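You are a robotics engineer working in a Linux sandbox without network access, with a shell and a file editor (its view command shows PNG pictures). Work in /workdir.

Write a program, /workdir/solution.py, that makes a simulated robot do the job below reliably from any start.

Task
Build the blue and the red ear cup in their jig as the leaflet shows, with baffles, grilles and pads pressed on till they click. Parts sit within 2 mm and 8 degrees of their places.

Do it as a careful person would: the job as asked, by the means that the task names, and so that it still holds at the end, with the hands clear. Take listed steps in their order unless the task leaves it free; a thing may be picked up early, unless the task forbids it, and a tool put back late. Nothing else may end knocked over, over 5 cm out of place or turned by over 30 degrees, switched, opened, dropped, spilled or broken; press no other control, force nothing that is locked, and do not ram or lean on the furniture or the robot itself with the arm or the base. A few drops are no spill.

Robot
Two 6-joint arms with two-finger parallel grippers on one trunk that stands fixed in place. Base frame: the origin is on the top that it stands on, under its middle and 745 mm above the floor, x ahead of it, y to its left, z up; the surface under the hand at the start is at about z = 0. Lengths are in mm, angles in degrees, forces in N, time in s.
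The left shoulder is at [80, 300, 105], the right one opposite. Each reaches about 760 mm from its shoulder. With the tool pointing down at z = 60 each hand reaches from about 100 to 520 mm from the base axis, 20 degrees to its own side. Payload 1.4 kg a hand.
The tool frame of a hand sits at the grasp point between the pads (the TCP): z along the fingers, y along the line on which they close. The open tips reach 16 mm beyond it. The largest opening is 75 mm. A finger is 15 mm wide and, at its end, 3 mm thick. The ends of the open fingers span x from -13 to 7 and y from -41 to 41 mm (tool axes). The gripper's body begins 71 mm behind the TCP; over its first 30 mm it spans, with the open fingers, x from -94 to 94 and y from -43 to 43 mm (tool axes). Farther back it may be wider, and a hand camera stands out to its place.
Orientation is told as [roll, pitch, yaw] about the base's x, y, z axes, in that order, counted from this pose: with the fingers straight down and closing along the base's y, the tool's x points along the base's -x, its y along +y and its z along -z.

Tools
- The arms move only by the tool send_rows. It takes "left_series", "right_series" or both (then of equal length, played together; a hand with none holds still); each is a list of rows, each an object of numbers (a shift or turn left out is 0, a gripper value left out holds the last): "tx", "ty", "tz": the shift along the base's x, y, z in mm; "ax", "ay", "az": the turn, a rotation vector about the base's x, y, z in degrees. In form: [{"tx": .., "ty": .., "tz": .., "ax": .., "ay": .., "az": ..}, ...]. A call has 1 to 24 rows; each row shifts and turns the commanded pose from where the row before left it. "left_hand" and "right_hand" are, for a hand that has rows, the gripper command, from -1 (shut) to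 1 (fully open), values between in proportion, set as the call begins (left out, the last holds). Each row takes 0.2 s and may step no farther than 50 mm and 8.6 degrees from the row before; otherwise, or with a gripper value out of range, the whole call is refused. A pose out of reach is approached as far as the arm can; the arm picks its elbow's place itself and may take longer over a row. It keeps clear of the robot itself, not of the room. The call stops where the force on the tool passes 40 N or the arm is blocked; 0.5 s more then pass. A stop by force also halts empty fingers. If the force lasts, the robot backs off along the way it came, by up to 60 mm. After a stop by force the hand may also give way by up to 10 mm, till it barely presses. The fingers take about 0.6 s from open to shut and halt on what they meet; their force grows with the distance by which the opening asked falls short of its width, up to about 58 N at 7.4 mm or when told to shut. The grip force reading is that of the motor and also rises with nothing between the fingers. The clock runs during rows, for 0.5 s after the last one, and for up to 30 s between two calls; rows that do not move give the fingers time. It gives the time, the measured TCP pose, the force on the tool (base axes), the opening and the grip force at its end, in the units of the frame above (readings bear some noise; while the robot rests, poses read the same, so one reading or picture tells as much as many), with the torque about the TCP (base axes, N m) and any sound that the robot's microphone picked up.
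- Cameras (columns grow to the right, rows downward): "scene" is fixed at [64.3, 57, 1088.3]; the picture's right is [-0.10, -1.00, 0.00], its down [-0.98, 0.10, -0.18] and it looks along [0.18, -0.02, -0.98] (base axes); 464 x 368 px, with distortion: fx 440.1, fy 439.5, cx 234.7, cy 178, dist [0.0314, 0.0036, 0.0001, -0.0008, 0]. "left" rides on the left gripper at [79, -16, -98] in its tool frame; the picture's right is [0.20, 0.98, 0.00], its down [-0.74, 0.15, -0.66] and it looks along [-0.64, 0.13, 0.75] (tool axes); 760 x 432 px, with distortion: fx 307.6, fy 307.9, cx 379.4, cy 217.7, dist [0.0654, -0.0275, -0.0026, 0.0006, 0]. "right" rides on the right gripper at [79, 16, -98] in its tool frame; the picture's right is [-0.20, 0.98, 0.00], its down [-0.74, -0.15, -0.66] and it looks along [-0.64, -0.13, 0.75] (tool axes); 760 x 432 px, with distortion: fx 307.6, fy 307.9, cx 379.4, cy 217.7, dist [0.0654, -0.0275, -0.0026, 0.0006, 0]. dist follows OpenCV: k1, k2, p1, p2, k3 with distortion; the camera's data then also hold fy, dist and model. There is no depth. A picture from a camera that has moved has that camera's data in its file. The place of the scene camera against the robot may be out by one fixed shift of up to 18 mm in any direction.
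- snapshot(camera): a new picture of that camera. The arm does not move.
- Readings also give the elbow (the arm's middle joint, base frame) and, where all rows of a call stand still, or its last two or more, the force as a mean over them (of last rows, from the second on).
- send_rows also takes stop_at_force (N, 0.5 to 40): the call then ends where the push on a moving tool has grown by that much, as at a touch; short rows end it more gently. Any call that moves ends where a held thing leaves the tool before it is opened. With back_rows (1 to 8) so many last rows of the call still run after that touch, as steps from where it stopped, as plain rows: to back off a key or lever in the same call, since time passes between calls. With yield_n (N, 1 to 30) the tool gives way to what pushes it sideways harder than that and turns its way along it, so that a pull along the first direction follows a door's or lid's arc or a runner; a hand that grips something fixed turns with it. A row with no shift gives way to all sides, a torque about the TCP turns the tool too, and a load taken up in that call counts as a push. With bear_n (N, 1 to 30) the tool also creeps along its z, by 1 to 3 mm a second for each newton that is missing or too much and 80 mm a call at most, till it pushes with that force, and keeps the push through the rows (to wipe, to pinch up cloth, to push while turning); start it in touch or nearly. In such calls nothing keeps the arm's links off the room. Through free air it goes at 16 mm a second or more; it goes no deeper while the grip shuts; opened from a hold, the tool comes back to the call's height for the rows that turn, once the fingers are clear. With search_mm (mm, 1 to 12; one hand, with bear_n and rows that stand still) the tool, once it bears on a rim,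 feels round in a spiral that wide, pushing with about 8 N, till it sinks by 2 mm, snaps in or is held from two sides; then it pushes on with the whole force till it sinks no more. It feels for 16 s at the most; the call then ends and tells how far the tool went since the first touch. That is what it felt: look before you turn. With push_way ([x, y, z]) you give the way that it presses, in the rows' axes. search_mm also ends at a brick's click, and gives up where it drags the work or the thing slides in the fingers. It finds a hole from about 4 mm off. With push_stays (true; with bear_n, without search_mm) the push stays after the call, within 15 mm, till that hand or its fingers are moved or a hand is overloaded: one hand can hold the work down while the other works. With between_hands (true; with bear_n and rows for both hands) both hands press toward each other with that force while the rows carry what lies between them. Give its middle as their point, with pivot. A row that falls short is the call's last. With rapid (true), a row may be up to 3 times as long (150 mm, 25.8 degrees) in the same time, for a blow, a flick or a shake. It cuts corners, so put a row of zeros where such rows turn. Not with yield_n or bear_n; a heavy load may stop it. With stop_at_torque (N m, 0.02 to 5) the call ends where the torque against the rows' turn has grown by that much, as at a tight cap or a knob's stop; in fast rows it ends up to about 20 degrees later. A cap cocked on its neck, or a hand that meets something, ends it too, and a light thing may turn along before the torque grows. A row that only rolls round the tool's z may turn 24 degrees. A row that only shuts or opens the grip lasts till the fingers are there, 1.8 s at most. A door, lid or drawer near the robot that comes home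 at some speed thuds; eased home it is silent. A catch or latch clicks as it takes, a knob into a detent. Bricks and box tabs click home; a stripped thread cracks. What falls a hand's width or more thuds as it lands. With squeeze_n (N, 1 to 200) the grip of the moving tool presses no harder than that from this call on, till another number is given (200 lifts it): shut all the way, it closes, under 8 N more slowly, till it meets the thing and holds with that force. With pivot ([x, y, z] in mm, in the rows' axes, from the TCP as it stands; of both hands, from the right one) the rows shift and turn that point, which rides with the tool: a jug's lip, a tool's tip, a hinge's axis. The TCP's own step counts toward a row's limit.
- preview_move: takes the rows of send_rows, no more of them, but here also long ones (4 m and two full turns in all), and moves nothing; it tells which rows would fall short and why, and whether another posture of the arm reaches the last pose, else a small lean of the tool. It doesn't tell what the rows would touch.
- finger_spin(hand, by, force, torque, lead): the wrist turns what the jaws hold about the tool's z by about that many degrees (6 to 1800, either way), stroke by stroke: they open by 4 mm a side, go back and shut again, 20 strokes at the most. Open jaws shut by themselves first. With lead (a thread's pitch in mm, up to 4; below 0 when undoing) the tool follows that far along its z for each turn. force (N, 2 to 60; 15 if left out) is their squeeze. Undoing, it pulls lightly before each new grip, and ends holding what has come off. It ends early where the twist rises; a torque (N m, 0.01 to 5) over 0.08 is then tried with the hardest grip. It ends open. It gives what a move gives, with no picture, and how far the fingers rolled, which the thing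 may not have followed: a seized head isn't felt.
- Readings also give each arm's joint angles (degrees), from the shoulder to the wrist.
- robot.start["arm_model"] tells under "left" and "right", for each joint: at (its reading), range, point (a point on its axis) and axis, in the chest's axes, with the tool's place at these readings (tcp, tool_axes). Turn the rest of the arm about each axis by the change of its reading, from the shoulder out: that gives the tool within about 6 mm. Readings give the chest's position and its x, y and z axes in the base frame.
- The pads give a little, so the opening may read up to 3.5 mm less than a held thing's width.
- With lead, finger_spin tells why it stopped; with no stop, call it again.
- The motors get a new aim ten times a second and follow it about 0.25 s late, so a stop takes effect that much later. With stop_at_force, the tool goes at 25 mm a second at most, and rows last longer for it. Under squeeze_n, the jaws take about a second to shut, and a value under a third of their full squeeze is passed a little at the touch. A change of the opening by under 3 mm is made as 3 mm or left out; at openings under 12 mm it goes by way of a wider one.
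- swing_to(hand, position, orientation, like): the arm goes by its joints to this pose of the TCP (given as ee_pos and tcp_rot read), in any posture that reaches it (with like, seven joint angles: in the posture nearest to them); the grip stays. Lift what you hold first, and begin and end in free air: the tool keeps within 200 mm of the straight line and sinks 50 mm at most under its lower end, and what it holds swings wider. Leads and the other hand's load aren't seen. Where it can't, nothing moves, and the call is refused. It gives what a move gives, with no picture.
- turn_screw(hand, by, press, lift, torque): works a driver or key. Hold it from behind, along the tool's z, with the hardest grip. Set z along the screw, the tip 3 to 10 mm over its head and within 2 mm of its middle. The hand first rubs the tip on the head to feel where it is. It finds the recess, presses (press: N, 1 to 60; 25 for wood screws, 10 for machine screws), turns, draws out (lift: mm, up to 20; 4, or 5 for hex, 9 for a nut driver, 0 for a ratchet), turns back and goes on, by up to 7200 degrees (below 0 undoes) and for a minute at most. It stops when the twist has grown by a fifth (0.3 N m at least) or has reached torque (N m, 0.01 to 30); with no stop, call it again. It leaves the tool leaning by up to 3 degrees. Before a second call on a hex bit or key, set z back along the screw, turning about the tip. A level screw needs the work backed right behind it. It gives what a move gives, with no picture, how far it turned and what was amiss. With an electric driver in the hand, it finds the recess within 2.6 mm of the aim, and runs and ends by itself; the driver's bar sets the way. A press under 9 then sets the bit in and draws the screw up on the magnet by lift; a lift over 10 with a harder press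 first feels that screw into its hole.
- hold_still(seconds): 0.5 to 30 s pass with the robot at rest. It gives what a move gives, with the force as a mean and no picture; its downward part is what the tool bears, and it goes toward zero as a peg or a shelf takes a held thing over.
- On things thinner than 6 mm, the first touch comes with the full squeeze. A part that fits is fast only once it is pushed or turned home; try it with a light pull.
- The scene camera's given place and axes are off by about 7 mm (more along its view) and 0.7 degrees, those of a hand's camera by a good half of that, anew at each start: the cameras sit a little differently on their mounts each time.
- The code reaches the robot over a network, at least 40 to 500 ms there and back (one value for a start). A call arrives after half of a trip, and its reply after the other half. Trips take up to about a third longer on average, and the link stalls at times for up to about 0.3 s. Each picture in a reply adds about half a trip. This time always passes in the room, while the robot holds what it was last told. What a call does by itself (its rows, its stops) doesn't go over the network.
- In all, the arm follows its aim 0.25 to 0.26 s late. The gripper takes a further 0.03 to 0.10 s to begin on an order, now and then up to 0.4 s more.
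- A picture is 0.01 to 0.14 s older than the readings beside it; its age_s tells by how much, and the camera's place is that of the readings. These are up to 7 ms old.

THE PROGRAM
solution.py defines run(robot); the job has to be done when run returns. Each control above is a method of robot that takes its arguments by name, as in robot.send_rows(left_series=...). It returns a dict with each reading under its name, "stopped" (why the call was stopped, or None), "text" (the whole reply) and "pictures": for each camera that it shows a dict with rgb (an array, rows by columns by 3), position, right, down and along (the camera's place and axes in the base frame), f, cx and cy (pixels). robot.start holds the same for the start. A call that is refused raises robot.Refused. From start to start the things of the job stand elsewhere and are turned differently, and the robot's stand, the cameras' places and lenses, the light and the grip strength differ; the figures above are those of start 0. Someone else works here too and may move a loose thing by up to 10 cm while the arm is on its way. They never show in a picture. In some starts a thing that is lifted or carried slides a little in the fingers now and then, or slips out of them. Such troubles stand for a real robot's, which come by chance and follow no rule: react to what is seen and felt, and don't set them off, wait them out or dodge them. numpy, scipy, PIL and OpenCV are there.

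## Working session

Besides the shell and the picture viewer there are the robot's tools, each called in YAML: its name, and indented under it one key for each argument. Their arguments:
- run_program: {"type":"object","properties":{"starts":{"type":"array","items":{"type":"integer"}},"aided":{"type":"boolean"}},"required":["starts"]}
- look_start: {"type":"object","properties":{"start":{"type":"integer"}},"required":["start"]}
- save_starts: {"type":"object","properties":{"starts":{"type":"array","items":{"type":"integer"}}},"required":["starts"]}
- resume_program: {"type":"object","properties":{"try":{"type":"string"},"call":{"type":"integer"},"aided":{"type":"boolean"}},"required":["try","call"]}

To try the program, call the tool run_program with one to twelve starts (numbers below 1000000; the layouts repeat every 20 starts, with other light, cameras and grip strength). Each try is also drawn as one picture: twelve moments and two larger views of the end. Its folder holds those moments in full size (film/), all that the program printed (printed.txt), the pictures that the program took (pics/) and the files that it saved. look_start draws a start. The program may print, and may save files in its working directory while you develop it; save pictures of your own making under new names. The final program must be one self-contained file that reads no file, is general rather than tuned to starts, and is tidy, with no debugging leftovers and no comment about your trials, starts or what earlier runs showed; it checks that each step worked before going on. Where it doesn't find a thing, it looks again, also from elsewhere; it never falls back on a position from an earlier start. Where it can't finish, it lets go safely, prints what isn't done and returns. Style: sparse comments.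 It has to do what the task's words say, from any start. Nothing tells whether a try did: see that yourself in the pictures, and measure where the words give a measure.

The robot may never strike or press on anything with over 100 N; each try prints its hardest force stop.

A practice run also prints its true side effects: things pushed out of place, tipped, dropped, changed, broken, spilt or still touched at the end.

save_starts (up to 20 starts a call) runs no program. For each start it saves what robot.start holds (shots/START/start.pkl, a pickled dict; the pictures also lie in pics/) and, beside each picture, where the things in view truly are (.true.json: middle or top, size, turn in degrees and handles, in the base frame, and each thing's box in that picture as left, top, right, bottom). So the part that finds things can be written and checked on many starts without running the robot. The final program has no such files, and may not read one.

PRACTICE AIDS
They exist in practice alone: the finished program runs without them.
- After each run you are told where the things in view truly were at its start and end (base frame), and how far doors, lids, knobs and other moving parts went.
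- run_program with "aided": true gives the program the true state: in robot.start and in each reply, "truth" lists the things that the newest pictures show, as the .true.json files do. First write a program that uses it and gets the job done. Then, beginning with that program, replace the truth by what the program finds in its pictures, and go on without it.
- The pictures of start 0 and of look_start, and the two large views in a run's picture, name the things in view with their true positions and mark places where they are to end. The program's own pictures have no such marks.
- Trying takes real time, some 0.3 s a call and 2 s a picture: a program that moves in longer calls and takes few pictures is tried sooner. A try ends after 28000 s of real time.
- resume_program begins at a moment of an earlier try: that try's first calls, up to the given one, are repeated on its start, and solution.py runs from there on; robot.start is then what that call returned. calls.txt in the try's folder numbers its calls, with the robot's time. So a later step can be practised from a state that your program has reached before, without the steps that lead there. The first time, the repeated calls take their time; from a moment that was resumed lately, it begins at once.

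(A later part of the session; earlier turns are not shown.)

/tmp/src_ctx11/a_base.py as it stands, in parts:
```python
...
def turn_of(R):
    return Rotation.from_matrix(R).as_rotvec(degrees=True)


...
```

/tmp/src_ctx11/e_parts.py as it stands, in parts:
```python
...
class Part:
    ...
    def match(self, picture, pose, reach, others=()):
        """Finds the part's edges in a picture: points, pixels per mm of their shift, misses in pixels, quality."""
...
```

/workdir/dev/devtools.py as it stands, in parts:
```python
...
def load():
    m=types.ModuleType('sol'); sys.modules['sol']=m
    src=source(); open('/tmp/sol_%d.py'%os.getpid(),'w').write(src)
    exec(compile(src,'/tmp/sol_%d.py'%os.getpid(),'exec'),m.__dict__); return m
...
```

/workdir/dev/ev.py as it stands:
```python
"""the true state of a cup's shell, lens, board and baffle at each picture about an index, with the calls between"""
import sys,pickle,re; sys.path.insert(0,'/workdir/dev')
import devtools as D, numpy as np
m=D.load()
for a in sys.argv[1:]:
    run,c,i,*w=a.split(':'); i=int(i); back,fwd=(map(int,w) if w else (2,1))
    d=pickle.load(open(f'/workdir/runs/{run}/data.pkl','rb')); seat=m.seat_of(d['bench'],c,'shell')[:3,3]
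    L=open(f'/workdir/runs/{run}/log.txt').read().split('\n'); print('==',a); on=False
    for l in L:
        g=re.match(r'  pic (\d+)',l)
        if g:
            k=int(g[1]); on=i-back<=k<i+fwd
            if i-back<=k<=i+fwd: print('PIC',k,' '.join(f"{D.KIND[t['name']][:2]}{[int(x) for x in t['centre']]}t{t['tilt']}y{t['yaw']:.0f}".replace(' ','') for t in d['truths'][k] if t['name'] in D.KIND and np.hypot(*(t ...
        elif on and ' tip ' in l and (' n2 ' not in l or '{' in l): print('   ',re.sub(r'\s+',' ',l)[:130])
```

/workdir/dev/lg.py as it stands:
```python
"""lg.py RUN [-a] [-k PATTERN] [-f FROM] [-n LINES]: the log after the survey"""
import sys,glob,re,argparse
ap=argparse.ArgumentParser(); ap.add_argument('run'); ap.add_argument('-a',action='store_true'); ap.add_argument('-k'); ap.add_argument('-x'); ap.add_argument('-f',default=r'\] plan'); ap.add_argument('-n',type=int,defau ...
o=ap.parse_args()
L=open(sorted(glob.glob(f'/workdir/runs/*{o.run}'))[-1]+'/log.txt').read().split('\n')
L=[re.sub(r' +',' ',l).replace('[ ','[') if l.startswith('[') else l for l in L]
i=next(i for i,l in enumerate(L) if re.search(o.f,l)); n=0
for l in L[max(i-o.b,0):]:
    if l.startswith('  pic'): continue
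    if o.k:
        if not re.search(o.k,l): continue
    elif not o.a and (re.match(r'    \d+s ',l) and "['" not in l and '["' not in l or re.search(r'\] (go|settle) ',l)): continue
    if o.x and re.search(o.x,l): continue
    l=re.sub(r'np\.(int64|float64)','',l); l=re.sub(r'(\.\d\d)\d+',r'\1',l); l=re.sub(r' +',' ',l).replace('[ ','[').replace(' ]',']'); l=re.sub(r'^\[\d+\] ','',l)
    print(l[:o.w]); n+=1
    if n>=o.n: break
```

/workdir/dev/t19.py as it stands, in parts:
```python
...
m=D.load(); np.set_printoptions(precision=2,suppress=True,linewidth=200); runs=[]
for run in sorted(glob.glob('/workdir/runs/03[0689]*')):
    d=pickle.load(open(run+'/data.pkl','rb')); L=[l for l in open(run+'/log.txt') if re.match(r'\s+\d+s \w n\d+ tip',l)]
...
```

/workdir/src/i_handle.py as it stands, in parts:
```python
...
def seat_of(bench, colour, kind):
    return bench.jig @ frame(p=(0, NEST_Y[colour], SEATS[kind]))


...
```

run_program:
  starts: [88,89,90,91,92,93,94,95]
  aided: true

```text
start 88: the program ran to its end; ended at 1210 s after 881 calls; force stops 0; side effects: none; picture: runs/042_start88/film.png
truly, at the start (base frame, mm): cup shell middle [327.0, 128.0, 18.0], turned 141.0 degrees; lamp lens middle [492.0, 223.0, 5.0], turned -112.0 degrees; round lamp board middle [430.0, 96.0, 7.0], turned -139.0 degrees; speaker driver middle [440.0, -42.0, 6.0], turned 110.0 degrees; cup shell middle [446.0, -158.0, 17.0], turned -164.0 degrees; lamp lens middle [271.0, 26.0, 13.0], turned 72.0 degrees; round lamp board middle [426.0, 16.0, 7.0], turned 177.0 degrees; speaker driver middle [202.0, -1.0, 6.0], turned -105.0 degrees; baffle ring middle [399.0, 360.0, 18.0], turned -90.0 degrees; speaker grille middle [363.0, 282.0, 10.0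], turned -119.0 degrees; ear pad middle [115.0, 61.0, 8.0], turned 109.0 degrees; baffle ring middle [399.0, -330.0, 18.0], turned -90.0 degrees; speaker grille middle [317.0, -335.0, 16.0], turned -90.0 degrees; ear pad middle [262.0, -144.0, 12.0], turned 9.0 degrees; small driver carton middle [657.0, -455.0, 50.0], turned -95.0 degrees; small pad carton middle [657.0, 495.0, 50.0], turned -92.0 degrees
truly, at the end (base frame, mm): cup shell middle [296.0, 67.0, 20.0], turned 168.0 degrees; cup shell middle [296.0, -37.0, 20.0], turned -113.0 degrees; baffle ring middle [296.0, 67.0, 33.0], turned -148.0 degrees; speaker grille middle [296.0, 67.0, 41.0], turned -163.0 degrees; ear pad middle [296.0, 67.0, 46.0], turned 139.0 degrees; baffle ring middle [296.0, -37.0, 33.0], turned -43.0 degrees; speaker grille middle [296.0, -37.0, 41.0], turned -31.0 degrees; ear pad middle [296.0, -37.0, 46.0], turned 40.0 degrees; small driver carton middle [657.0, -455.0, 50.0], turned -95.0 degrees; small pad carton middle [657.0, 495.0, 50.0], turned -92.0 degrees
Trying again: there is no clear way to a lens
Both cups are built.

start 89: the program ran to its end; ended at 1519 s after 1135 calls; force stops 0; side effects: none; picture: runs/042_start89/film.png
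truly, at the start (base frame, mm): cup shell middle [364.0, 336.0, 18.0], turned 55.0 degrees; lamp lens middle [429.0, 133.0, 5.0], turned -83.0 degrees; round lamp board middle [487.0, 478.0, 7.0], turned 23.0 degrees; speaker driver middle [293.0, 227.0, 11.0], turned -138.0 degrees; cup shell middle [237.0, -290.0, 12.0], turned -28.0 degrees; round lamp board middle [131.0, -111.0, 7.0], turned 3.0 degrees; speaker driver middle [379.0, -360.0, 6.0], turned -52.0 degrees; baffle ring middle [399.0, 460.0, 18.0], turned -90.0 degrees; speaker grille middle [317.0, 465.0, 16.0], turned -90.0 degrees; ear pad middle [183.0, 291.0, 8.0], turned 68.0 degrees; baffle ring middle [399.0, -230.0, 18.0], turned -90.0 degrees; speaker grille middle [317.0, -235.0, 16.0], turned -90.0 degrees; ear pad middle [364.0, 39.0, 13.0], turned 2.0 degrees; leaflet middle [587.0, 175.0, 133.0], turned -85.0 degrees; small driver carton middle [657.0, -355.0, 50.0], turned -95.0 degrees; small pad carton middle [657.0, 595.0, 50.0], turned -92.0 degrees
truly, at the end (base frame, mm): cup shell middle [296.0, 167.0, 20.0], turned 9.0 degrees; cup shell middle [296.0, 63.0, 20.0], turned -31.0 degrees; baffle ring middle [296.0, 167.0, 33.0], turned -152.0 degrees; speaker grille middle [296.0, 167.0, 41.0], turned -165.0 degrees; ear pad middle [296.0, 167.0, 46.0], turned 101.0 degrees; baffle ring middle [296.0, 63.0, 33.0], turned -58.0 degrees; speaker grille middle [296.0, 63.0, 41.0], turned -11.0 degrees; ear pad middle [296.0, 63.0, 46.0], turned -27.0 degrees; small driver carton middle [657.0, -355.0, 50.0], turned -95.0 degrees; leaflet middle [587.0, 175.0, 133.0], turned -85.0 degrees
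Trying again: there is no clear way to a board
Both cups are built.

start 90: the program ran to its end; ended at 1417 s after 945 calls; force stops 0; side effects: none; picture: runs/042_start90/film.png
truly, at the start (base frame, mm): cup shell middle [423.0, -84.0, 12.0], turned -97.0 degrees; lamp lens middle [239.0, 118.0, 5.0], turned -173.0 degrees; round lamp board middle [327.0, -34.0, 15.0], turned 133.0 degrees; speaker driver middle [223.0, 396.0, 6.0], turned -177.0 degrees; cup shell middle [336.0, -278.0, 18.0], turned 26.0 degrees; lamp lens middle [311.0, 26.0, 13.0], turned 46.0 degrees; round lamp board middle [255.0, -274.0, 7.0], turned 111.0 degrees; speaker driver middle [343.0, -117.0, 14.0], turned -71.0 degrees; baffle ring middle [399.0, 310.0, 18.0], turned -90.0 degrees; speaker grille middle [399.0, 237.0, 10.0], turned -96.0 degrees; ear pad middle [410.0, 9.0, 8.0], turned -137.0 degrees; baffle ring middle [399.0, -380.0, 18.0], turned -90.0 degrees; speaker grille middle [317.0, -385.0, 16.0], turned -90.0 degrees; ear pad middle [323.0, -520.0, 8.0], turned 120.0 degrees; leaflet middle [593.0, -59.0, 133.0], turned -88.0 degrees; small pad carton middle [657.0, 445.0, 50.0], turned -92.0 degrees
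truly, at the end (base frame, mm): cup shell middle [296.0, 17.0, 20.0], turned -117.0 degrees; cup shell middle [297.0, -88.0, 20.0], turned 67.0 degrees; baffle ring middle [296.0, 17.0, 33.0], turned -140.0 degrees; speaker grille middle [296.0, 17.0, 41.0], turned -131.0 degrees; ear pad middle [296.0, 17.0, 46.0], turned -110.0 degrees; baffle ring middle [297.0, -88.0, 33.0], turned -33.0 degrees; speaker grille middle [297.0, -88.0, 41.0], turned -33.0 degrees; ear pad middle [297.0, -88.0, 46.0], turned -168.0 degrees; small pad carton middle [657.0, 445.0, 50.0], turned -92.0 degrees; small driver carton middle [657.0, -505.0, 50.0], turned -95.0 degrees
Both cups are built.

start 91: the program ran to its end; ended at 1502 s after 923 calls; force stops 0; side effects: none; picture: runs/042_start91/film.png
truly, at the start (base frame, mm): cup shell middle [422.0, 87.0, 12.0], turned 37.0 degrees; lamp lens middle [267.0, 453.0, 8.0], turned -11.0 degrees; speaker driver middle [239.0, 129.0, 10.0], turned 141.0 degrees; cup shell middle [517.0, -268.0, 12.0], turned 2.0 degrees; lamp lens middle [432.0, -356.0, 5.0], turned 1.0 degrees; round lamp board middle [216.0, -342.0, 7.0], turned 143.0 degrees; speaker driver middle [261.0, -15.0, 14.0], turned 76.0 degrees; baffle ring middle [399.0, 410.0, 18.0], turned -90.0 degrees; speaker grille middle [317.0, 415.0, 16.0], turned -90.0 degrees; ear pad middle [354.0, 320.0, 14.0], turned 13.0 degrees; baffle ring middle [399.0, -280.0, 18.0], turned -90.0 degrees; speaker grille middle [317.0, -285.0, 16.0], turned -90.0 degrees; ear pad middle [326.0, -149.0, 14.0], turned 103.0 degrees; small driver carton middle [657.0, -405.0, 50.0], turned -95.0 degrees; leaflet middle [589.0, 40.0, 133.0], turned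 -92.0 degrees; small pad carton middle [657.0, 545.0, 50.0], turned -92.0 degrees
truly, at the end (base frame, mm): cup shell middle [296.0, 118.0, 20.0], turned 74.0 degrees; cup shell middle [296.0, 12.0, 20.0], turned 68.0 degrees; baffle ring middle [296.0, 118.0, 33.0], turned -157.0 degrees; speaker grille middle [296.0, 118.0, 41.0], turned -157.0 degrees; ear pad middle [296.0, 118.0, 46.0], turned -40.0 degrees; baffle ring middle [296.0, 12.0, 33.0], turned -39.0 degrees; speaker grille middle [296.0, 12.0, 41.0], turned -36.0 degrees; ear pad middle [296.0, 12.0, 46.0], turned 124.0 degrees; small driver carton middle [657.0, -405.0, 50.0], turned -95.0 degrees
Both cups are built.

start 92: the program ran to its end; ended at 1417 s after 1199 calls; force stops 0; side effects: none; picture: runs/042_start92/film.png
truly, at the start (base frame, mm): cup shell middle [538.0, 175.0, 12.0], turned -63.0 degrees; lamp lens middle [432.0, -164.0, 5.0], turned 166.0 degrees; round lamp board middle [388.0, -62.0, 7.0], turned -103.0 degrees; speaker driver middle [438.0, 312.0, 6.0], turned 163.0 degrees; cup shell middle [351.0, -376.0, 18.0], turned 8.0 degrees; lamp lens middle [416.0, -240.0, 5.0], turned 29.0 degrees; round lamp board middle [384.0, -182.0, 7.0], turned 80.0 degrees; speaker driver middle [288.0, -133.0, 14.0], turned 18.0 degrees; baffle ring middle [399.0, 210.0, 18.0], turned -90.0 degrees; speaker grille middle [340.0, 127.0, 10.0], turned -125.0 degrees; ear pad middle [209.0, 197.0, 8.0], turned -157.0 degrees; baffle ring middle [399.0, -480.0, 18.0], turned -90.0 degrees; speaker grille middle [317.0, -485.0, 16.0], turned -90.0 degrees; ear pad middle [507.0, -405.0, 8.0], turned -63.0 degrees; small pad carton middle [657.0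, 345.0, 50.0], turned -92.0 degrees; leaflet middle [617.0, -96.0, 133.0], turned -88.0 degrees
truly, at the end (base frame, mm): cup shell middle [296.0, -83.0, 20.0], turned 180.0 degrees; cup shell middle [296.0, -187.0, 20.0], turned 52.0 degrees; baffle ring middle [296.0, -83.0, 33.0], turned -113.0 degrees; speaker grille middle [296.0, -83.0, 41.0], turned 112.0 degrees; ear pad middle [296.0, -83.0, 46.0], turned -85.0 degrees; baffle ring middle [296.0, -187.0, 33.0], turned -33.0 degrees; speaker grille middle [296.0, -187.0, 41.0], turned -16.0 degrees; ear pad middle [296.0, -187.0, 46.0], turned -23.0 degrees; small pad carton middle [657.0, 345.0, 50.0], turned -92.0 degrees
Trying again: the fingers do not get down to a grille
Trying again: a grille is not where it was
Trying again: the fingers do not get down to a grille
Trying again: a grille does not sit well in the red cup
Trying again: there is no clear way to a pad
Both cups are built.

start 93: the program ran to its end; ended at 1269 s after 940 calls; force stops 0; side effects: none; picture: runs/042_start93/film.png
truly, at the start (base frame, mm): cup shell middle [199.0, 376.0, 12.0], turned 88.0 degrees; lamp lens middle [403.0, -12.0, 5.0], turned 2.0 degrees; round lamp board middle [288.0, -70.0, 15.0], turned -14.0 degrees; speaker driver middle [262.0, 186.0, 9.0], turned 9.0 degrees; cup shell middle [587.0, -249.0, 12.0], turned 85.0 degrees; lamp lens middle [313.0, 155.0, 11.0], turned 83.0 degrees; round lamp board middle [440.0, -125.0, 7.0], turned 72.0 degrees; speaker driver middle [514.0, -206.0, 6.0], turned 154.0 degrees; baffle ring middle [399.0, 310.0, 18.0], turned -90.0 degrees; speaker grille middle [317.0, 315.0, 16.0], turned -90.0 degrees; ear pad middle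 [430.0, 49.0, 8.0], turned 94.0 degrees; baffle ring middle [399.0, -380.0, 18.0], turned -90.0 degrees; speaker grille middle [317.0, -385.0, 16.0], turned -90.0 degrees; ear pad middle [425.0, -508.0, 8.0], turned -119.0 degrees; leaflet middle [600.0, 71.0, 133.0], turned -96.0 degrees; small pad carton middle [657.0, 445.0, 50.0], turned -92.0 degrees
truly, at the end (base frame, mm): cup shell middle [297.0, 17.0, 20.0], turned 84.0 degrees; cup shell middle [297.0, -88.0, 20.0], turned 127.0 degrees; baffle ring middle [297.0, 17.0, 33.0], turned -141.0 degrees; speaker grille middle [297.0, 17.0, 41.0], turned -142.0 degrees; ear pad middle [297.0, 17.0, 46.0], turned 134.0 degrees; baffle ring middle [297.0, -88.0, 33.0], turned -34.0 degrees; speaker grille middle [297.0, -88.0, 41.0], turned -34.0 degrees; ear pad middle [297.0, -88.0, 46.0], turned -48.0 degrees; small pad carton middle [657.0, 445.0, 50.0], turned -92.0 degrees; small driver carton middle [657.0, -505.0, 50.0], turned -95.0 degrees
Both cups are built.

start 94: the program ran to its end; ended at 1266 s after 1146 calls; force stops 0; side effects: none; picture: runs/042_start94/film.png
truly, at the start (base frame, mm): cup shell middle [450.0, 134.0, 17.0], turned -7.0 degrees; lamp lens middle [386.0, 250.0, 11.0], turned 21.0 degrees; round lamp board middle [166.0, 320.0, 7.0], turned -106.0 degrees; cup shell middle [452.0, -26.0, 12.0], turned 61.0 degrees; lamp lens middle [199.0, -134.0, 5.0], turned 133.0 degrees; round lamp board middle [417.0, -137.0, 7.0], turned 70.0 degrees; speaker driver middle [468.0, 60.0, 6.0], turned -82.0 degrees; baffle ring middle [399.0, 310.0, 18.0], turned -90.0 degrees; speaker grille middle [317.0, 315.0, 16.0], turned -90.0 degrees; ear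 pad middle [385.0, 430.0, 8.0], turned 56.0 degrees; baffle ring middle [399.0, -380.0, 18.0], turned -90.0 degrees; speaker grille middle [319.0, -326.0, 12.0], turned -87.0 degrees; ear pad middle [240.0, -57.0, 15.0], turned 121.0 degrees; small pad carton middle [657.0, 445.0, 50.0], turned -92.0 degrees; leaflet middle [619.0, -68.0, 133.0], turned -87.0 degrees; small driver carton middle [657.0, -505.0, 50.0], turned -95.0 degrees
truly, at the end (base frame, mm): cup shell middle [296.0, 18.0, 20.0], turned 64.0 degrees; cup shell middle [296.0, -87.0, 20.0], turned 30.0 degrees; baffle ring middle [296.0, 18.0, 33.0], turned -140.0 degrees; speaker grille middle [296.0, 18.0, 41.0], turned -138.0 degrees; ear pad middle [296.0, 18.0, 46.0], turned -7.0 degrees; baffle ring middle [296.0, -87.0, 33.0], turned -31.0 degrees; speaker grille middle [296.0, -87.0, 41.0], turned -76.0 degrees; ear pad middle [296.0, -87.0, 46.0], turned 149.0 degrees; small pad carton middle [657.0, 445.0, 50.0], turned -92.0 degrees; small driver carton middle [657.0, -505.0, 50.0], turned -95.0 degrees
Trying again: a board is not where it was
Both cups are built.

start 95: the program ran to its end; ended at 1188 s after 975 calls; force stops 0; side effects: none; picture: runs/042_start95/film.png
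truly, at the start (base frame, mm): cup shell middle [282.0, 179.0, 18.0], turned 7.0 degrees; lamp lens middle [350.0, -58.0, 5.0], turned -98.0 degrees; round lamp board middle [421.0, 132.0, 7.0], turned -90.0 degrees; speaker driver middle [297.0, 107.0, 14.0], turned 25.0 degrees; cup shell middle [439.0, 44.0, 12.0], turned -41.0 degrees; lamp lens middle [357.0, 38.0, 9.0], turned 87.0 degrees; round lamp board middle [469.0, -34.0, 7.0], turned 136.0 degrees; speaker driver middle [289.0, -47.0, 10.0], turned 177.0 degrees; baffle ring middle [399.0, 410.0, 18.0], turned -90.0 degrees; speaker grille middle [317.0, 415.0, 16.0], turned -90.0 degrees; ear pad middle [358.0, 321.0, 14.0], turned -48.0 degrees; baffle ring middle [399.0, -280.0, 18.0], turned -90.0 degrees; speaker grille middle [317.0, -285.0, 16.0], turned -90.0 degrees; ear pad middle [462.0, -188.0, 12.0], turned 97.0 degrees; small driver carton middle [657.0, -405.0, 50.0], turned -95.0 degrees; leaflet middle [613.0, 34.0, 133.0], turned -92.0 degrees
truly, at the end (base frame, mm): cup shell middle [296.0, 118.0, 20.0], turned 43.0 degrees; cup shell middle [296.0, 13.0, 20.0], turned -90.0 degrees; baffle ring middle [296.0, 118.0, 33.0], turned -143.0 degrees; speaker grille middle [296.0, 118.0, 41.0], turned -158.0 degrees; ear pad middle [296.0, 118.0, 46.0], turned -88.0 degrees; baffle ring middle [296.0, 13.0, 33.0], turned -38.0 degrees; speaker grille middle [296.0, 13.0, 41.0], turned -37.0 degrees; ear pad middle [296.0, 13.0, 46.0], turned -45.0 degrees; small driver carton middle [657.0, -405.0, 50.0], turned -95.0 degrees
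Trying again: there is no clear way to a board
Trying again: there is no clear way to a board
Trying again: there is no clear way to a board
Both cups are built.
```

```bash
cd /workdir; python dev/fin.py 042; L=2 python dev/jolt2.py 042; python dev/ins.py 042_ | grep -E 'start|!|r\(.*r\(.*r\(|h.* h' | cut -c1-260
```

```text
042_start88 blue: sh le bo-90 ba dr gr pa | red: sh le bo90 ba dr gr pa
042_start89 blue: sh le bo-90 ba dr gr pa | red: sh le bo-90 ba dr gr pa
042_start90 blue: sh le bo89 ba dr gr pa | red: sh le bo-92 ba dr gr pa
042_start91 blue: sh le bo-91 ba dr gr pa | red: sh le bo89 ba dr gr pa
042_start92 blue: sh le bo-90 ba dr gr pa | red: sh le bo90 ba dr gr pa
042_start93 blue: sh le bo90 ba dr gr pa | red: sh le bo91 ba dr gr pa
042_start94 blue: sh le bo90 ba dr gr pa | red: sh le bo96![0. 1. 0.]t0y96.0 ba dr gr pa upset {'board': 154}
042_start95 blue: sh le bo-90 ba dr gr pa | red: sh le bo91 ba dr gr pa
042_start90:red:135 baffle ['hand'] {'shell': -1.0, 'lens': -1.0, 'board': -2.0} tilt 0 0
042_start88
 shell blue l S... h0.0 r(-0.2,-1.5,t0) 61s
 shell red r.. h-1.3 r(0.1,-1.6,t1) 64s
 lens blue l !there is no clear way to a lens 8s
042_start89
 shell blue l... h0.6 r(-0.4,-0.7,t0) 56s
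 shell red r... h-0.0 r(0.5,-1.4,t0) r(0.2,0.1,t0) 85s
 board red l !there is no clear way to a board 7s
042_start90
 shell blue r.. h0.1 r(0.4,-1.6,t0) 72s
 shell red r. h-0.6 r(-0.1,-2.0,t0) 61s
042_start91
 shell blue l S.. h0.7 r(-0.1,-0.2,t0) 57s
 shell red r. h0.4 r(0.1,-1.3,t0) 71s
042_start92
 shell blue l S S....... h0.3 138s
 shell blue r.. h0.0 r(0.4,-2.0,t0) 37s
 shell red r.. h1.1 r(0.3,-1.5,t0) 35s
 baffle blue l... r(0.2,1.2,t0) r(0.2,0.3,t2) <snap 23> r(0.4,-2.3,t0) 96s
 grille blue r !the fingers do not get down to a grille 40s
 grille blue r !a grille is not where it was 35s
 grille blue l !the fingers do not get down to a grille 39s
 grille red r. r(1.7,-1.2,t2) r(-4.0,-1.4,t6) r(5.5,2.1,t8) !a grille does not sit well in the red cu 60s
 pad blue r !there is no clear way to a pad 19s
042_start93
 shell blue l S.. h0.9 r(-0.3,-0.6,t0) 46s
 shell red r... h-0.6 r(0.4,-1.4,t0) 74s
042_start94
 shell blue l S. h0.9 r(-0.2,-0.7,t0) 88s
 shell red r S S S. h0.3 r(0.3,-1.4,t0) 37s
 aside board l !a board is not where it was 25s
042_start95
 shell blue l S. h0.4 r(-0.4,-1.2,t0) 35s
 shell red l S.. h0.5 r(-0.0,-0.5,t0) 59s
 board red l !there is no clear way to a board 2s
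 board red l !there is no clear way to a board 0s
 board red l !there is no clear way to a board 0s
```

```bash
cd /workdir; cat > dev/yaw.py <<'EOF'
"""the board's true yaw in its cup over time, and the believed skew at its check"""
import sys,glob,os,pickle,re; sys.path.insert(0,'/workdir/dev')
import devtools as D, numpy as np
m=D.load()
for pat in sys.argv[1:]:
  for run in sorted(glob.glob(f'/workdir/runs/{pat}*')):
    if not os.path.exists(run+'/data.pkl'): continue
    d=pickle.load(open(run+'/data.pkl','rb')); b=d['bench']; out=[]
    for c in ('blue','red'):
        seat=m.seat_of(b,c,'shell')[:3,3]; ys=[]
        for i,T in enumerate(d['truths']):
            t=[t for t in T or [] if t['name']=='round lamp board' and np.hypot(*(t['centre']-seat)[:2])<3 and 19<t['centre'][2]<30]
            if t and (not ys or ys[-1][1]!=int(t[0]['yaw']%180-90)): ys.append((i,int(t[0]['yaw']%180-90)))
        out.append(' '.join(f'{y}@{i}' for i,y in ys))
    print(run[14:],'jig',m.turn_of(b.jig[:3,:3])[2].round(1),' | '.join(out),[l.split()[-1] for l in open(run+'/log.txt') if 'rests board' in l])
EOF
python dev/yaw.py 041 042; python dev/lg.py 042_start92 -k 'TROUBLE|settle|plan|miss|sight grille|aim|rests|slid|gripped' -f 'plan grille' -n 62 -w 150
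```

```text
041_start84 jig 0.0 0@88 1@127 | 1@98 2@118 3@138 ['0.5', '0.6']
041_start85 jig -0.0 -1@133 | 0@143 -2@145 -3@185 ['0.5', '2.1']
041_start86 jig -0.1 -1@99 -2@146 | 0@115 -1@135 ['0.7', '0.1']
041_start87 jig 0.2 0@87 -1@89 0@106 -1@126 3@127 4@163 | 1@96 0@137 ['0.0', '1.2']
042_start88 jig -0.0 -1@93 0@94 | 1@103 0@108 ['1.1', '0.2']
042_start89 jig -0.2 1@100 0@155 | 0@114 ['1.6', '0.1', '0.2']
042_start90 jig -0.0 -1@104 | 0@114 -1@115 0@116 -2@135 ['0.8', '0.1']
042_start91 jig -0.0 0@102 -1@143 | -1@114 0@115 -1@134 0@153 -1@173 ['0.6', '0.4']
042_start92 jig -0.1 0@106 | 1@116 0@118 ['0.6', '0.2']
042_start93 jig -0.1 -1@94 0@95 | 0@105 1@150 ['0.2', '0.3']
042_start94 jig -0.2 0@100 1@101 0@102 | 0@112 4@115 5@150 6@154 ['0.1', '1.8']
042_start95 jig 0.0 1@102 0@103 | 0@117 1@119 0@122 1@123 ['0.2', '0.6']
plan grille blue [340. 128. 11.] 3.7 ('right', (315), 0)
 sight grille pic 162 agr 0.74 at [342.4 126.9 10.1] tilt 1.4 moved [2.5 -0.7 -1.] TRUE [340.0, 127.0, 10.0] t0 y-125.0
 sight grille pic 163 agr 0.74 at [341.8 127.4 9.5] tilt 0.6 moved [-0.5 0.5 -0.6] TRUE [340.0, 127.0, 10.0] t0 y-125.0
 sight grille pic 163 agr 0.56 at [341.1 129.5 12.6] tilt 2.5 moved [-0.3 1. -0.5] TRUE [340.0, 127.0, 10.0] t0 y-125.0
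 sight grille pic 163 agr 0.53 at [343.3 125.2 7.2] tilt 2.8 moved [-0.3 0. 0.1] TRUE [340.0, 127.0, 10.0] t0 y-125.0
settle right 9 [-2.57 -3.77 -11.21 -0.21 0.94 0.12]
settle right 9 [0.56 -1.51 -5.71 -0.34 0.34 0.18]
TROUBLE the fingers do not get down to a grille
plan grille blue [342. 127. 9.] 5.1 ('right', (75), 13)
 sight grille pic 164 agr 0.27 at [340.2 129.1 9.5] tilt 0.9 moved [-1.6 1.7 0.] TRUE [340.0, 127.0, 10.0] t0 y-125.0
TROUBLE a grille is not where it was
plan grille blue [340. 127. 8.] 4.6 ('left', (345), 9)
 sight grille pic 168 agr 0.59 at [343. 126.5 7.7] tilt 1.2 moved [2.7 -0.4 -0.3] TRUE [340.0, 127.0, 10.0] t0 y-125.0
 sight grille pic 169 agr 0.82 at [342.6 125.9 8.3] tilt 1.3 moved [-0.3 -0.6 0.6] TRUE [340.0, 127.0, 10.0] t0 y-125.0
 sight grille pic 169 agr 0.69 at [340.8 126.4 10.4] tilt 0.3 moved [0.3 -0.4 -0.3] TRUE [340.0, 127.0, 10.0] t0 y-125.0
 sight grille pic 169 agr 0.49 at [345.8 126.2 5.5] tilt 0.9 moved [0.4 -0.2 0.8] TRUE [340.0, 127.0, 10.0] t0 y-125.0
settle left 9 [3.52 -1.95 -2.21 -0.08 -0.95 -0.04]
settle left 9 [-0.18 0.77 -2.59 0.02 -0.54 0.15]
TROUBLE the fingers do not get down to a grille
plan grille blue [343. 126. 8.] 6.0 ('right', (165), 0)
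 sight grille pic 170 agr 0.72 at [338.1 128.3 8.] tilt 1.1 moved [-4.4 2.4 -0.3] TRUE [340.0, 127.0, 10.0] t0 y-125.0
 sight grille pic 171 agr 0.77 at [337.9 128.9 9.3] tilt 1.9 moved [-0.4 0.7 1.3] TRUE [340.0, 127.0, 10.0] t0 y-125.0
 sight grille pic 171 agr 0.76 at [339.1 128.6 11.1] tilt 0.7 moved [-0.8 1.1 0.1] TRUE [340.0, 127.0, 10.0] t0 y-125.0
 sight grille pic 171 agr 0.48 at [336.9 129.9 5.1] tilt 1.4 moved [0.5 0.7 0.] TRUE [340.0, 127.0, 10.0] t0 y-125.0
settle right 9 [-1.19 -1.33 -1.08 0.56 -0.19 0.52]
miss [1. 1.3 1.1 -0.6 0.2 -0.5]
gripped grille 45 43.8
 sight grille pic 172 agr 0.65 at [336.9 130.2 38.1] tilt 1.5 moved [-0.3 0.2 0.5] TRUE [340.0, 128.0, 38.0] t0 y-125.0
 sight grille pic 172 agr 0.56 at [335.9 130.9 37.5] tilt 0.2 moved [-1.3 0.8 -0.1] TRUE [340.0, 128.0, 38.0] t0 y-125.0
 sight grille pic 173 agr 0.86 at [298.1 -82.3 65.5] tilt 0.3 moved [-0.2 -0.4 0.6] TRUE [297.0, -83.0, 67.0] t1 y112.0
 sight grille pic 173 agr 0.90 at [297.2 -82.7 67.] tilt 1.4 moved [-1.2 -0.8 2.1] TRUE [297.0, -83.0, 67.0] t1 y112.0
settle right 1 [0.14 -0.48 -0.64 0.23 -0.08 -0.05]
 sight grille pic 174 agr 0.87 at [296.4 -81.2 51.6] tilt 0.4 moved [-0.1 -0.2 0.3] TRUE [295.0, -82.0, 53.0] t2 y113.0
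 sight grille pic 174 agr 0.91 at [295.9 -81.5 52.5] tilt 1.5 moved [-0.7 -0.4 1.2] TRUE [295.0, -82.0, 53.0] t2 y113.0
settle right 1 [-0.16 0.25 -0.61 0.22 0.04 0.74]
 sight grille pic 175 agr 0.87 at [297.1 -83.1 48.3] tilt 0.4 moved [-0.1 -0. 0.1] TRUE [296.0, -84.0, 49.0] t1 y111.0
 sight grille pic 175 agr 0.87 at [296.7 -83.3 49.] tilt 1.4 moved [-0.5 -0.2 0.8] TRUE [296.0, -84.0, 49.0] t1 y111.0
aim [0.2 0.1 -0.] [0.31 -0.68 0.] 7.57 0.2
settle right 1 [0.17 0.17 -0.39 0.22 0.04 1.61]
 sight grille pic 176 agr 0.85 at [296.8 -82.5 48.2] tilt 0.4 moved [-0.1 -0. 0.1] TRUE [295.0, -84.0, 49.0] t1 y111.0
 sight grille pic 176 agr 0.85 at [296.3 -82.7 49.] tilt 1.3 moved [-0.6 -0.2 1.] TRUE [295.0, -84.0, 49.0] t1 y111.0
aim [0.2 0.1 -0.] [-0.04 -0.13 0.] 7.4 0.2
 sight grille pic 177 agr 0.63 at [297.2 -81.9 41.4] tilt 0.1 moved [0.5 0.6 0.8] TRUE [296.0, -83.0, 42.0] t0 y111.0
 sight grille pic 177 agr 0.63 at [297.1 -81.8 41.9] tilt 2.5 moved [0.4 0.6 -0.8] TRUE [296.0, -83.0, 42.0] t0 y111.0
 sight grille pic 177 agr 0.32 at [297.1 -82.2 47.3] tilt 4.8 moved [0.3 0.4 -0.9] TRUE [296.0, -83.0, 42.0] t0 y111.0
rests grille [0.49 0.56 0.79] 0.1 -0.26 2.09 0
settle right 2 [0.65 0.49 -1.21 0.16 0.24 -0.19]
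 sight grille pic 178 agr 0.62 at [297. -82.4 40.6] tilt 0.0 moved [0.3 0.1 -0.1] TRUE [296.0, -83.0, 41.0] t0 y112.0
 sight grille pic 178 agr 0.55 at [297.5 -82.5 41.7] tilt 1.5 moved [0.8 -0.1 -1.] TRUE [296.0, -83.0, 41.0] t0 y112.0
 sight grille pic 178 agr 0.68 at [298.4 -81.6 39.6] tilt 0.9 moved [1.2 0.4 -1.9] TRUE [296.0, -83.0, 41.0] t0 y112.0
rests grille [0.27 0.13 -0.09] 0.0 0.01 0.49 0
plan grille red [319. -485. 11.] 2.0 ('right', (-67.24), 4)
 sight grille pic 179 agr 0.54 at [319.1 -490.1 11.5] tilt 9.3 moved [0.4 -4.8 0.4] TRUE [317.0, -485.0, 16.0] t0 y-90.0
 sight grille pic 180 agr 0.44 at [319. -490.6 11.3] tilt 7.7 moved [-0.1 -0.3 -0.2] TRUE [317.0, -485.0, 16.0] t0 y-90.0
 sight grille pic 180 agr 0.29 at [318.4 -488.1 14.5] tilt 8.6 moved [-0.1 -0.7 0.1] TRUE [317.0, -485.0, 16.0] t0 y-90.0
 sight grille pic 180 agr 0.37 at [320.1 -492.9 8.4] tilt 9.1 moved [0.5 -0. -0.] TRUE [317.0, -485.0, 16.0] t0 y-90.0
settle right 9 [-0.68 -0.36 -1.7 -0.33 -0.56 0.31]
settle right 9 [-1.22 0.48 -1.77 -0.39 -0.53 -0.14]
miss [1.2 -0.5 1.8 0.4 0.5 0.1]
gripped grille 45 43.9
 sight grille pic 181 agr 0.49 at [319.5 -490.1 33.] tilt 7.6 moved [0.2 -0.5 0.3] TRUE [316.0, -485.0, 37.0] t0 y-90.0
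 sight grille pic 181 agr 0.50 at [319.5 -489.6 33.7] tilt 5.6 moved [0.2 0.2 0.9] TRUE [316.0, -485.0, 37.0] t0 y-90.0
```

```bash
cd /workdir; cat > dev/taps.py <<'EOF'
"""taps.py RUN 'mark' n: joint moves after the n-th line that holds the mark"""
import sys; sys.path.insert(0,'/workdir/dev')
import devtools as D, pickle, numpy as np, re
m=D.load(); np.set_printoptions(precision=2,suppress=True,linewidth=200)
run,mark,n=sys.argv[1],sys.argv[2],int(sys.argv[3])
d=pickle.load(open(f'/workdir/runs/{run}/data.pkl','rb')); k=0; on=0
for l in open(f'/workdir/runs/{run}/log.txt'):
    if mark in l and not on: on=1
    g=re.match(r'\s+(\d+)s (\w) n(\d+) tip (\[.*?\]) F (\[.*?\])',l)
    if g:
        s=d['sends'][k]; k+=1
        if on and n>0: n-=1; print(g[1],'n'+g[3],re.sub(r'\s+',' ',f"{g[4]} Fz {s[4][2]} moved {(s[3]-s[2])[:4]} "+(f"asked {2*(s[1]-s[2]-m.FRICTION.mean(0))[:4]}" if g[3]=='2' else f"lead {(s[1]-s[3])[:4]} at {s[3][1:4].round()}")))
EOF
python dev/taps.py 042_start92 'sight grille pic 163' 21; python dev/ev.py 042_start94:red:115:2:1 | cut -c1-150
```

```text
938 n2 [339.3 122.9 8.4] Fz 3.9 moved [ 0.33 -0.5 0.76 -0.62] asked [ 1.3 -3.08 5.05 -6.47]
939 n2 [342.4 129.5 16.3] Fz -2.4 moved [ 0.03 -0.21 -1.2 -0.38] asked [ 0.07 0.37 -0. -1.14]
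940 n2 [342.7 127. 9.9] Fz -2.7 moved [ 0.1 0.67 -0.06 0.24] asked [0.11 0.97 0.08 0. ]
941 n2 [343.6 127.7 8. ] Fz 2.9 moved [-0.04 0.27 -0.04 -0.18] asked [ 0.09 0.46 -0. 0. ]
942 n2 [344.5 129.2 12.2] Fz -0.1 moved [ 0.03 -0.22 -0.51 0.18] asked [0.12 0.17 0.19 0. ]
944 n2 [343.1 129.9 17.3] Fz -2.0 moved [ 0.14 -0.19 -0.79 0.75] asked [0.1 0.41 0.48 0. ]
944 n2 [342.8 128.9 13.8] Fz -1.8 moved [ 0.05 0.45 -0.12 0.21] asked [-0. 1.02 0.25 0. ]
946 n2 [340.3 127.6 11. ] Fz -1.9 moved [ 0.1 -0.04 0.73 -0.1 ] asked [-0. 0.78 0.1 0. ]
947 n2 [343.6 127.8 8. ] Fz 0.5 moved [-0.06 0.3 -0.02 -0.54] asked [-0. 0.55 -0. -0.33]
948 n2 [344.4 131.2 16.4] Fz -1.6 moved [-0.03 -0.61 -0.6 0.01] asked [-0. 0.19 0.22 0. ]
950 n3 [342.4 127.5 7.2] Fz 3.3 moved [-0.33 -0.33 2.83 -1.72] lead [-0.19 -1.6 2.11 -1.58] at [57. 41. 76.]
951 n2 [344.8 130.5 14.7] Fz -2.4 moved [ 0.03 -0.28 -0.93 0.25] asked [-0. 0.2 -0. 0. ]
952 n2 [341.5 126.2 9.4] Fz -3.3 moved [0.11 0.15 0.91 0.35] asked [0.05 0.52 0.71 0. ]
953 n2 [343.4 127.9 8.1] Fz 0.0 moved [-0.07 0.11 0.12 -0.69] asked [ 0.05 0.43 -0. -0.39]
954 n2 [342.9 127.6 8.3] Fz -1.5 moved [ 0.09 -0.01 -0.12 0.19] asked [0.1 0.17 0.19 0. ]
955 n2 [343.1 127.4 8. ] Fz 1.7 moved [-0.03 0.06 -0.01 0.01] asked [0.07 0.28 0.04 0. ]
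956 n2 [343.1 127.6 8.4] Fz -2.1 moved [ 0.02 -0.24 0.41 -0.32] asked [0.09 0.25 0.04 0. ]
957 n2 [341.7 127.7 7.6] Fz -2.3 moved [ 0.11 -0.24 0.62 -0.35] asked [0.09 0.27 0.06 0. ]
958 n2 [341. 128.7 7.5] Fz -1.1 moved [ 0.11 0.05 -0.12 0.04] asked [-0. 0.23 -0. 0. ]
959 n2 [341.3 129. 10.9] Fz -2.9 moved [ 0.02 -0.74 0.71 -0.46] asked [-0. -0. 0.37 -0.23]
962 n8 [368. 163.7 62.2] Fz -5.3 moved [ -0.36 2.62 -15.41 2.55] lead [-0.21 -1.73 1.44 9.77] at [59. 27. 78.]
== 042_start94:red:115:2:1
PIC 113 sh[297,-88,20]t0y28 le[296,-88,14]t0y83 bo[296,-87,28]t1y90
     652s r n3 tip [295.4 -86.7 24. ] F [-2.4 -1.6 1.5] gap 12.0 
     653s r n3 tip [295. -86.9 21.2] F [-3.1 -1.4 1.9] gap 12.0 
     655s r n3 tip [295.2 -86.7 20.6] F [-3.6 -1.8 2.7] gap 12.0 
     656s r n3 tip [295.4 -86.7 20.6] F [-5.1 -2.5 4.1] gap 12.0 
PIC 114 sh[296,-88,20]t0y28 le[296,-88,14]t0y82 bo[295,-88,21]t1y90
     659s r n4 tip [295.2 -87.1 20.6] F [-0.3 -0.8 -1.4] gap 18.9 {'right_hand': -0.4933333333333333} 
     661s r n8 tip [295.9 -86.9 53.6] F [ 0. 0.8 -3.1] gap 18.9 
PIC 115 sh[296,-88,20]t0y28 le[296,-87,14]t0y83 bo[296,-87,21]t0y94
     666s r n14 tip [ 229.9 -420.9 125.9] F [ 3.5 -1.8 2.3] gap 18.9 
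     668s l n4 tip [226.6 419.7 125.6] F [-1.3 -2. -2. ] gap 69.9 {'left_hand': 0.8666666666666667} 
     670s l n9 tip [400.9 309.6 56.8] F [-6.7 -0.7 -1.3] gap 69.9 {'left_hand': 0.8666666666666667} 
PIC 116 sh[296,-88,20]t0y28 le[296,-87,14]t0y83 bo[296,-87,21]t0y94
```

```bash
cd /workdir; sed -i "s/03\[0689\]\*/0[34][012689]_*/; s/for run in sorted(glob.glob(\(.*\))):/for run in [r for r in sorted(glob.glob(\1)) if '031_' not in r and '032_' not in r]:/" dev/t19.py; python dev/t19.py >/dev/null; python - <<'EOF'
import pickle,numpy as np
np.set_printoptions(precision=2,suppress=True,linewidth=200)
T=np.vstack([t for t in pickle.load(open('/tmp/taps.pkl','rb')) if len(t)]); T=T[T[:,:,1].max(1)<1.1]
print(T.shape)
for lo,hi in ((0,45),(45,55),(55,70),(70,90),(90,115),(115,180)):
    B=T[(T[:,2,4]>lo)&(T[:,2,4]<=hi)]; row=f'{lo}-{hi} n{len(B)}'
    for w in (1,-1):
        A=B[(B[:,1,0]==w)&(B[:,2,0]==0)]
        if len(A)>3: row+=f' | sh{w:+d} n{len(A)} want {A[:,1,1].mean():.2f} boost {A[:,1,2].mean():.2f} sh {A[:,1,3].mean():.2f}±{A[:,1,3].std():.2f} el {A[:,2,5].mean():.2f}±{A[:,2,5].std():.2f}'
    A=B[(B[:,1,0]==0)&(B[:,2,0]==0)]; row+=f' | none sh {A[:,1,5].mean():.2f}±{A[:,1,5].std():.2f} el {A[:,2,5].mean():.2f}±{A[:,2,5].std():.2f}'
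    print(row)
EOF
```

```text
(9775, 6, 6)
0-45 n142 | sh+1 n37 want 0.30 boost 0.26 sh 0.17±0.29 el -0.23±0.69 | sh-1 n14 want 0.22 boost 0.19 sh 0.06±0.17 el 0.15±0.42 | none sh 0.00±0.05 el 0.02±0.44
45-55 n226 | sh+1 n41 want 0.26 boost 0.27 sh 0.05±0.11 el 0.02±0.29 | sh-1 n43 want 0.25 boost 0.40 sh 0.06±0.16 el 0.06±0.21 | none sh 0.01±0.05 el 0.09±0.27
55-70 n978 | sh+1 n329 want 0.24 boost 0.39 sh 0.06±0.15 el -0.00±0.11 | sh-1 n205 want 0.22 boost 0.48 sh 0.05±0.10 el 0.04±0.12 | none sh -0.00±0.03 el -0.00±0.12
70-90 n3322 | sh+1 n1552 want 0.22 boost 0.39 sh 0.07±0.14 el -0.00±0.05 | sh-1 n609 want 0.16 boost 0.33 sh 0.04±0.09 el 0.01±0.05 | none sh -0.00±0.03 el -0.00±0.04
90-115 n4246 | sh+1 n1933 want 0.27 boost 0.22 sh 0.16±0.26 el -0.00±0.05 | sh-1 n699 want 0.15 boost 0.16 sh 0.07±0.11 el 0.00±0.03 | none sh -0.00±0.03 el -0.00±0.04
115-180 n861 | sh+1 n437 want 0.39 boost 0.07 sh 0.39±0.41 el 0.00±0.05 | sh-1 n188 want 0.20 boost 0.03 sh 0.32±0.29 el 0.00±0.03 | none sh -0.01±0.05 el 0.00±0.03
```

```bash
cd /workdir; python - <<'EOF'
import pickle,numpy as np
T=np.vstack([t for t in pickle.load(open('/tmp/taps.pkl','rb')) if len(t)]); T=T[T[:,:,1].max(1)<1.1]
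for w in (1,-1):
  for lo,hi in ((30,70),(70,85),(85,100),(100,115),(115,180)):
    A=T[(T[:,2,4]>lo)&(T[:,2,4]<=hi)&(T[:,1,0]==w)][:,1]; p=A[:,1]/.56+A[:,2]; row=f'{w:+d} {lo}-{hi}:'
    for a in np.arange(0,2,.3):
        k=(p>=a)&(p<a+.3)
        if k.sum()>8: row+=f'  {a+.15:.2f}: {np.median(A[k,3]):.2f}/{A[k,3].mean():.2f}±{A[k,3].std():.2f}({k.sum()})'
    print(row)
EOF
```

```text
+1 30-70:  0.15: 0.00/0.00±0.04(82)  0.45: 0.01/0.02±0.12(144)  0.75: 0.02/0.06±0.14(159)  1.05: 0.03/0.10±0.17(111)  1.35: 0.11/0.18±0.23(82)  1.65: 0.17/0.31±0.35(18)
+1 70-85:  0.15: 0.00/0.01±0.04(195)  0.45: 0.01/0.02±0.05(310)  0.75: 0.02/0.06±0.10(341)  1.05: 0.05/0.12±0.16(250)  1.35: 0.14/0.20±0.20(144)  1.65: 0.15/0.24±0.26(37)  1.95: 0.10/0.15±0.15(14)
+1 85-100:  0.15: 0.00/0.01±0.04(298)  0.45: 0.01/0.03±0.08(342)  0.75: 0.04/0.10±0.14(387)  1.05: 0.15/0.21±0.21(280)  1.35: 0.34/0.38±0.29(146)  1.65: 0.53/0.51±0.39(62)  1.95: 0.25/0.50±0.52(15)
+1 100-115:  0.15: 0.01/0.02±0.05(283)  0.45: 0.03/0.08±0.12(355)  0.75: 0.10/0.18±0.20(297)  1.05: 0.34/0.32±0.24(212)  1.35: 0.57/0.52±0.34(113)  1.65: 0.81/0.69±0.43(60)  1.95: 0.06/0.47±0.57(20)
+1 115-180:  0.15: 0.03/0.05±0.09(104)  0.45: 0.09/0.17±0.19(112)  0.75: 0.32/0.33±0.25(106)  1.05: 0.58/0.54±0.24(55)  1.35: 0.91/0.84±0.32(44)  1.65: 1.10/1.09±0.16(48)  1.95: 1.16/1.16±0.19(14)
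-1 30-70:  0.15: 0.01/0.01±0.05(60)  0.45: 0.01/0.03±0.08(88)  0.75: 0.01/0.04±0.13(86)  1.05: 0.03/0.11±0.18(70)  1.35: 0.05/0.12±0.21(41)  1.65: 0.11/0.15±0.15(14)  1.95: 0.08/0.19±0.24(10)
-1 70-85:  0.15: 0.01/0.01±0.05(147)  0.45: 0.01/0.03±0.07(122)  0.75: 0.01/0.04±0.08(91)  1.05: 0.05/0.07±0.11(63)  1.35: 0.06/0.11±0.13(35)  1.65: 0.13/0.20±0.23(12)
-1 85-100:  0.15: 0.01/0.02±0.05(163)  0.45: 0.01/0.03±0.07(150)  0.75: 0.03/0.07±0.11(98)  1.05: 0.06/0.10±0.12(46)  1.35: 0.14/0.16±0.11(17)
-1 100-115:  0.15: 0.02/0.05±0.08(197)  0.45: 0.05/0.09±0.12(165)  0.75: 0.12/0.16±0.16(75)  1.05: 0.26/0.27±0.14(10)
-1 115-180:  0.15: 0.08/0.13±0.16(74)  0.45: 0.35/0.37±0.28(84)  0.75: 0.61/0.60±0.28(32)
```

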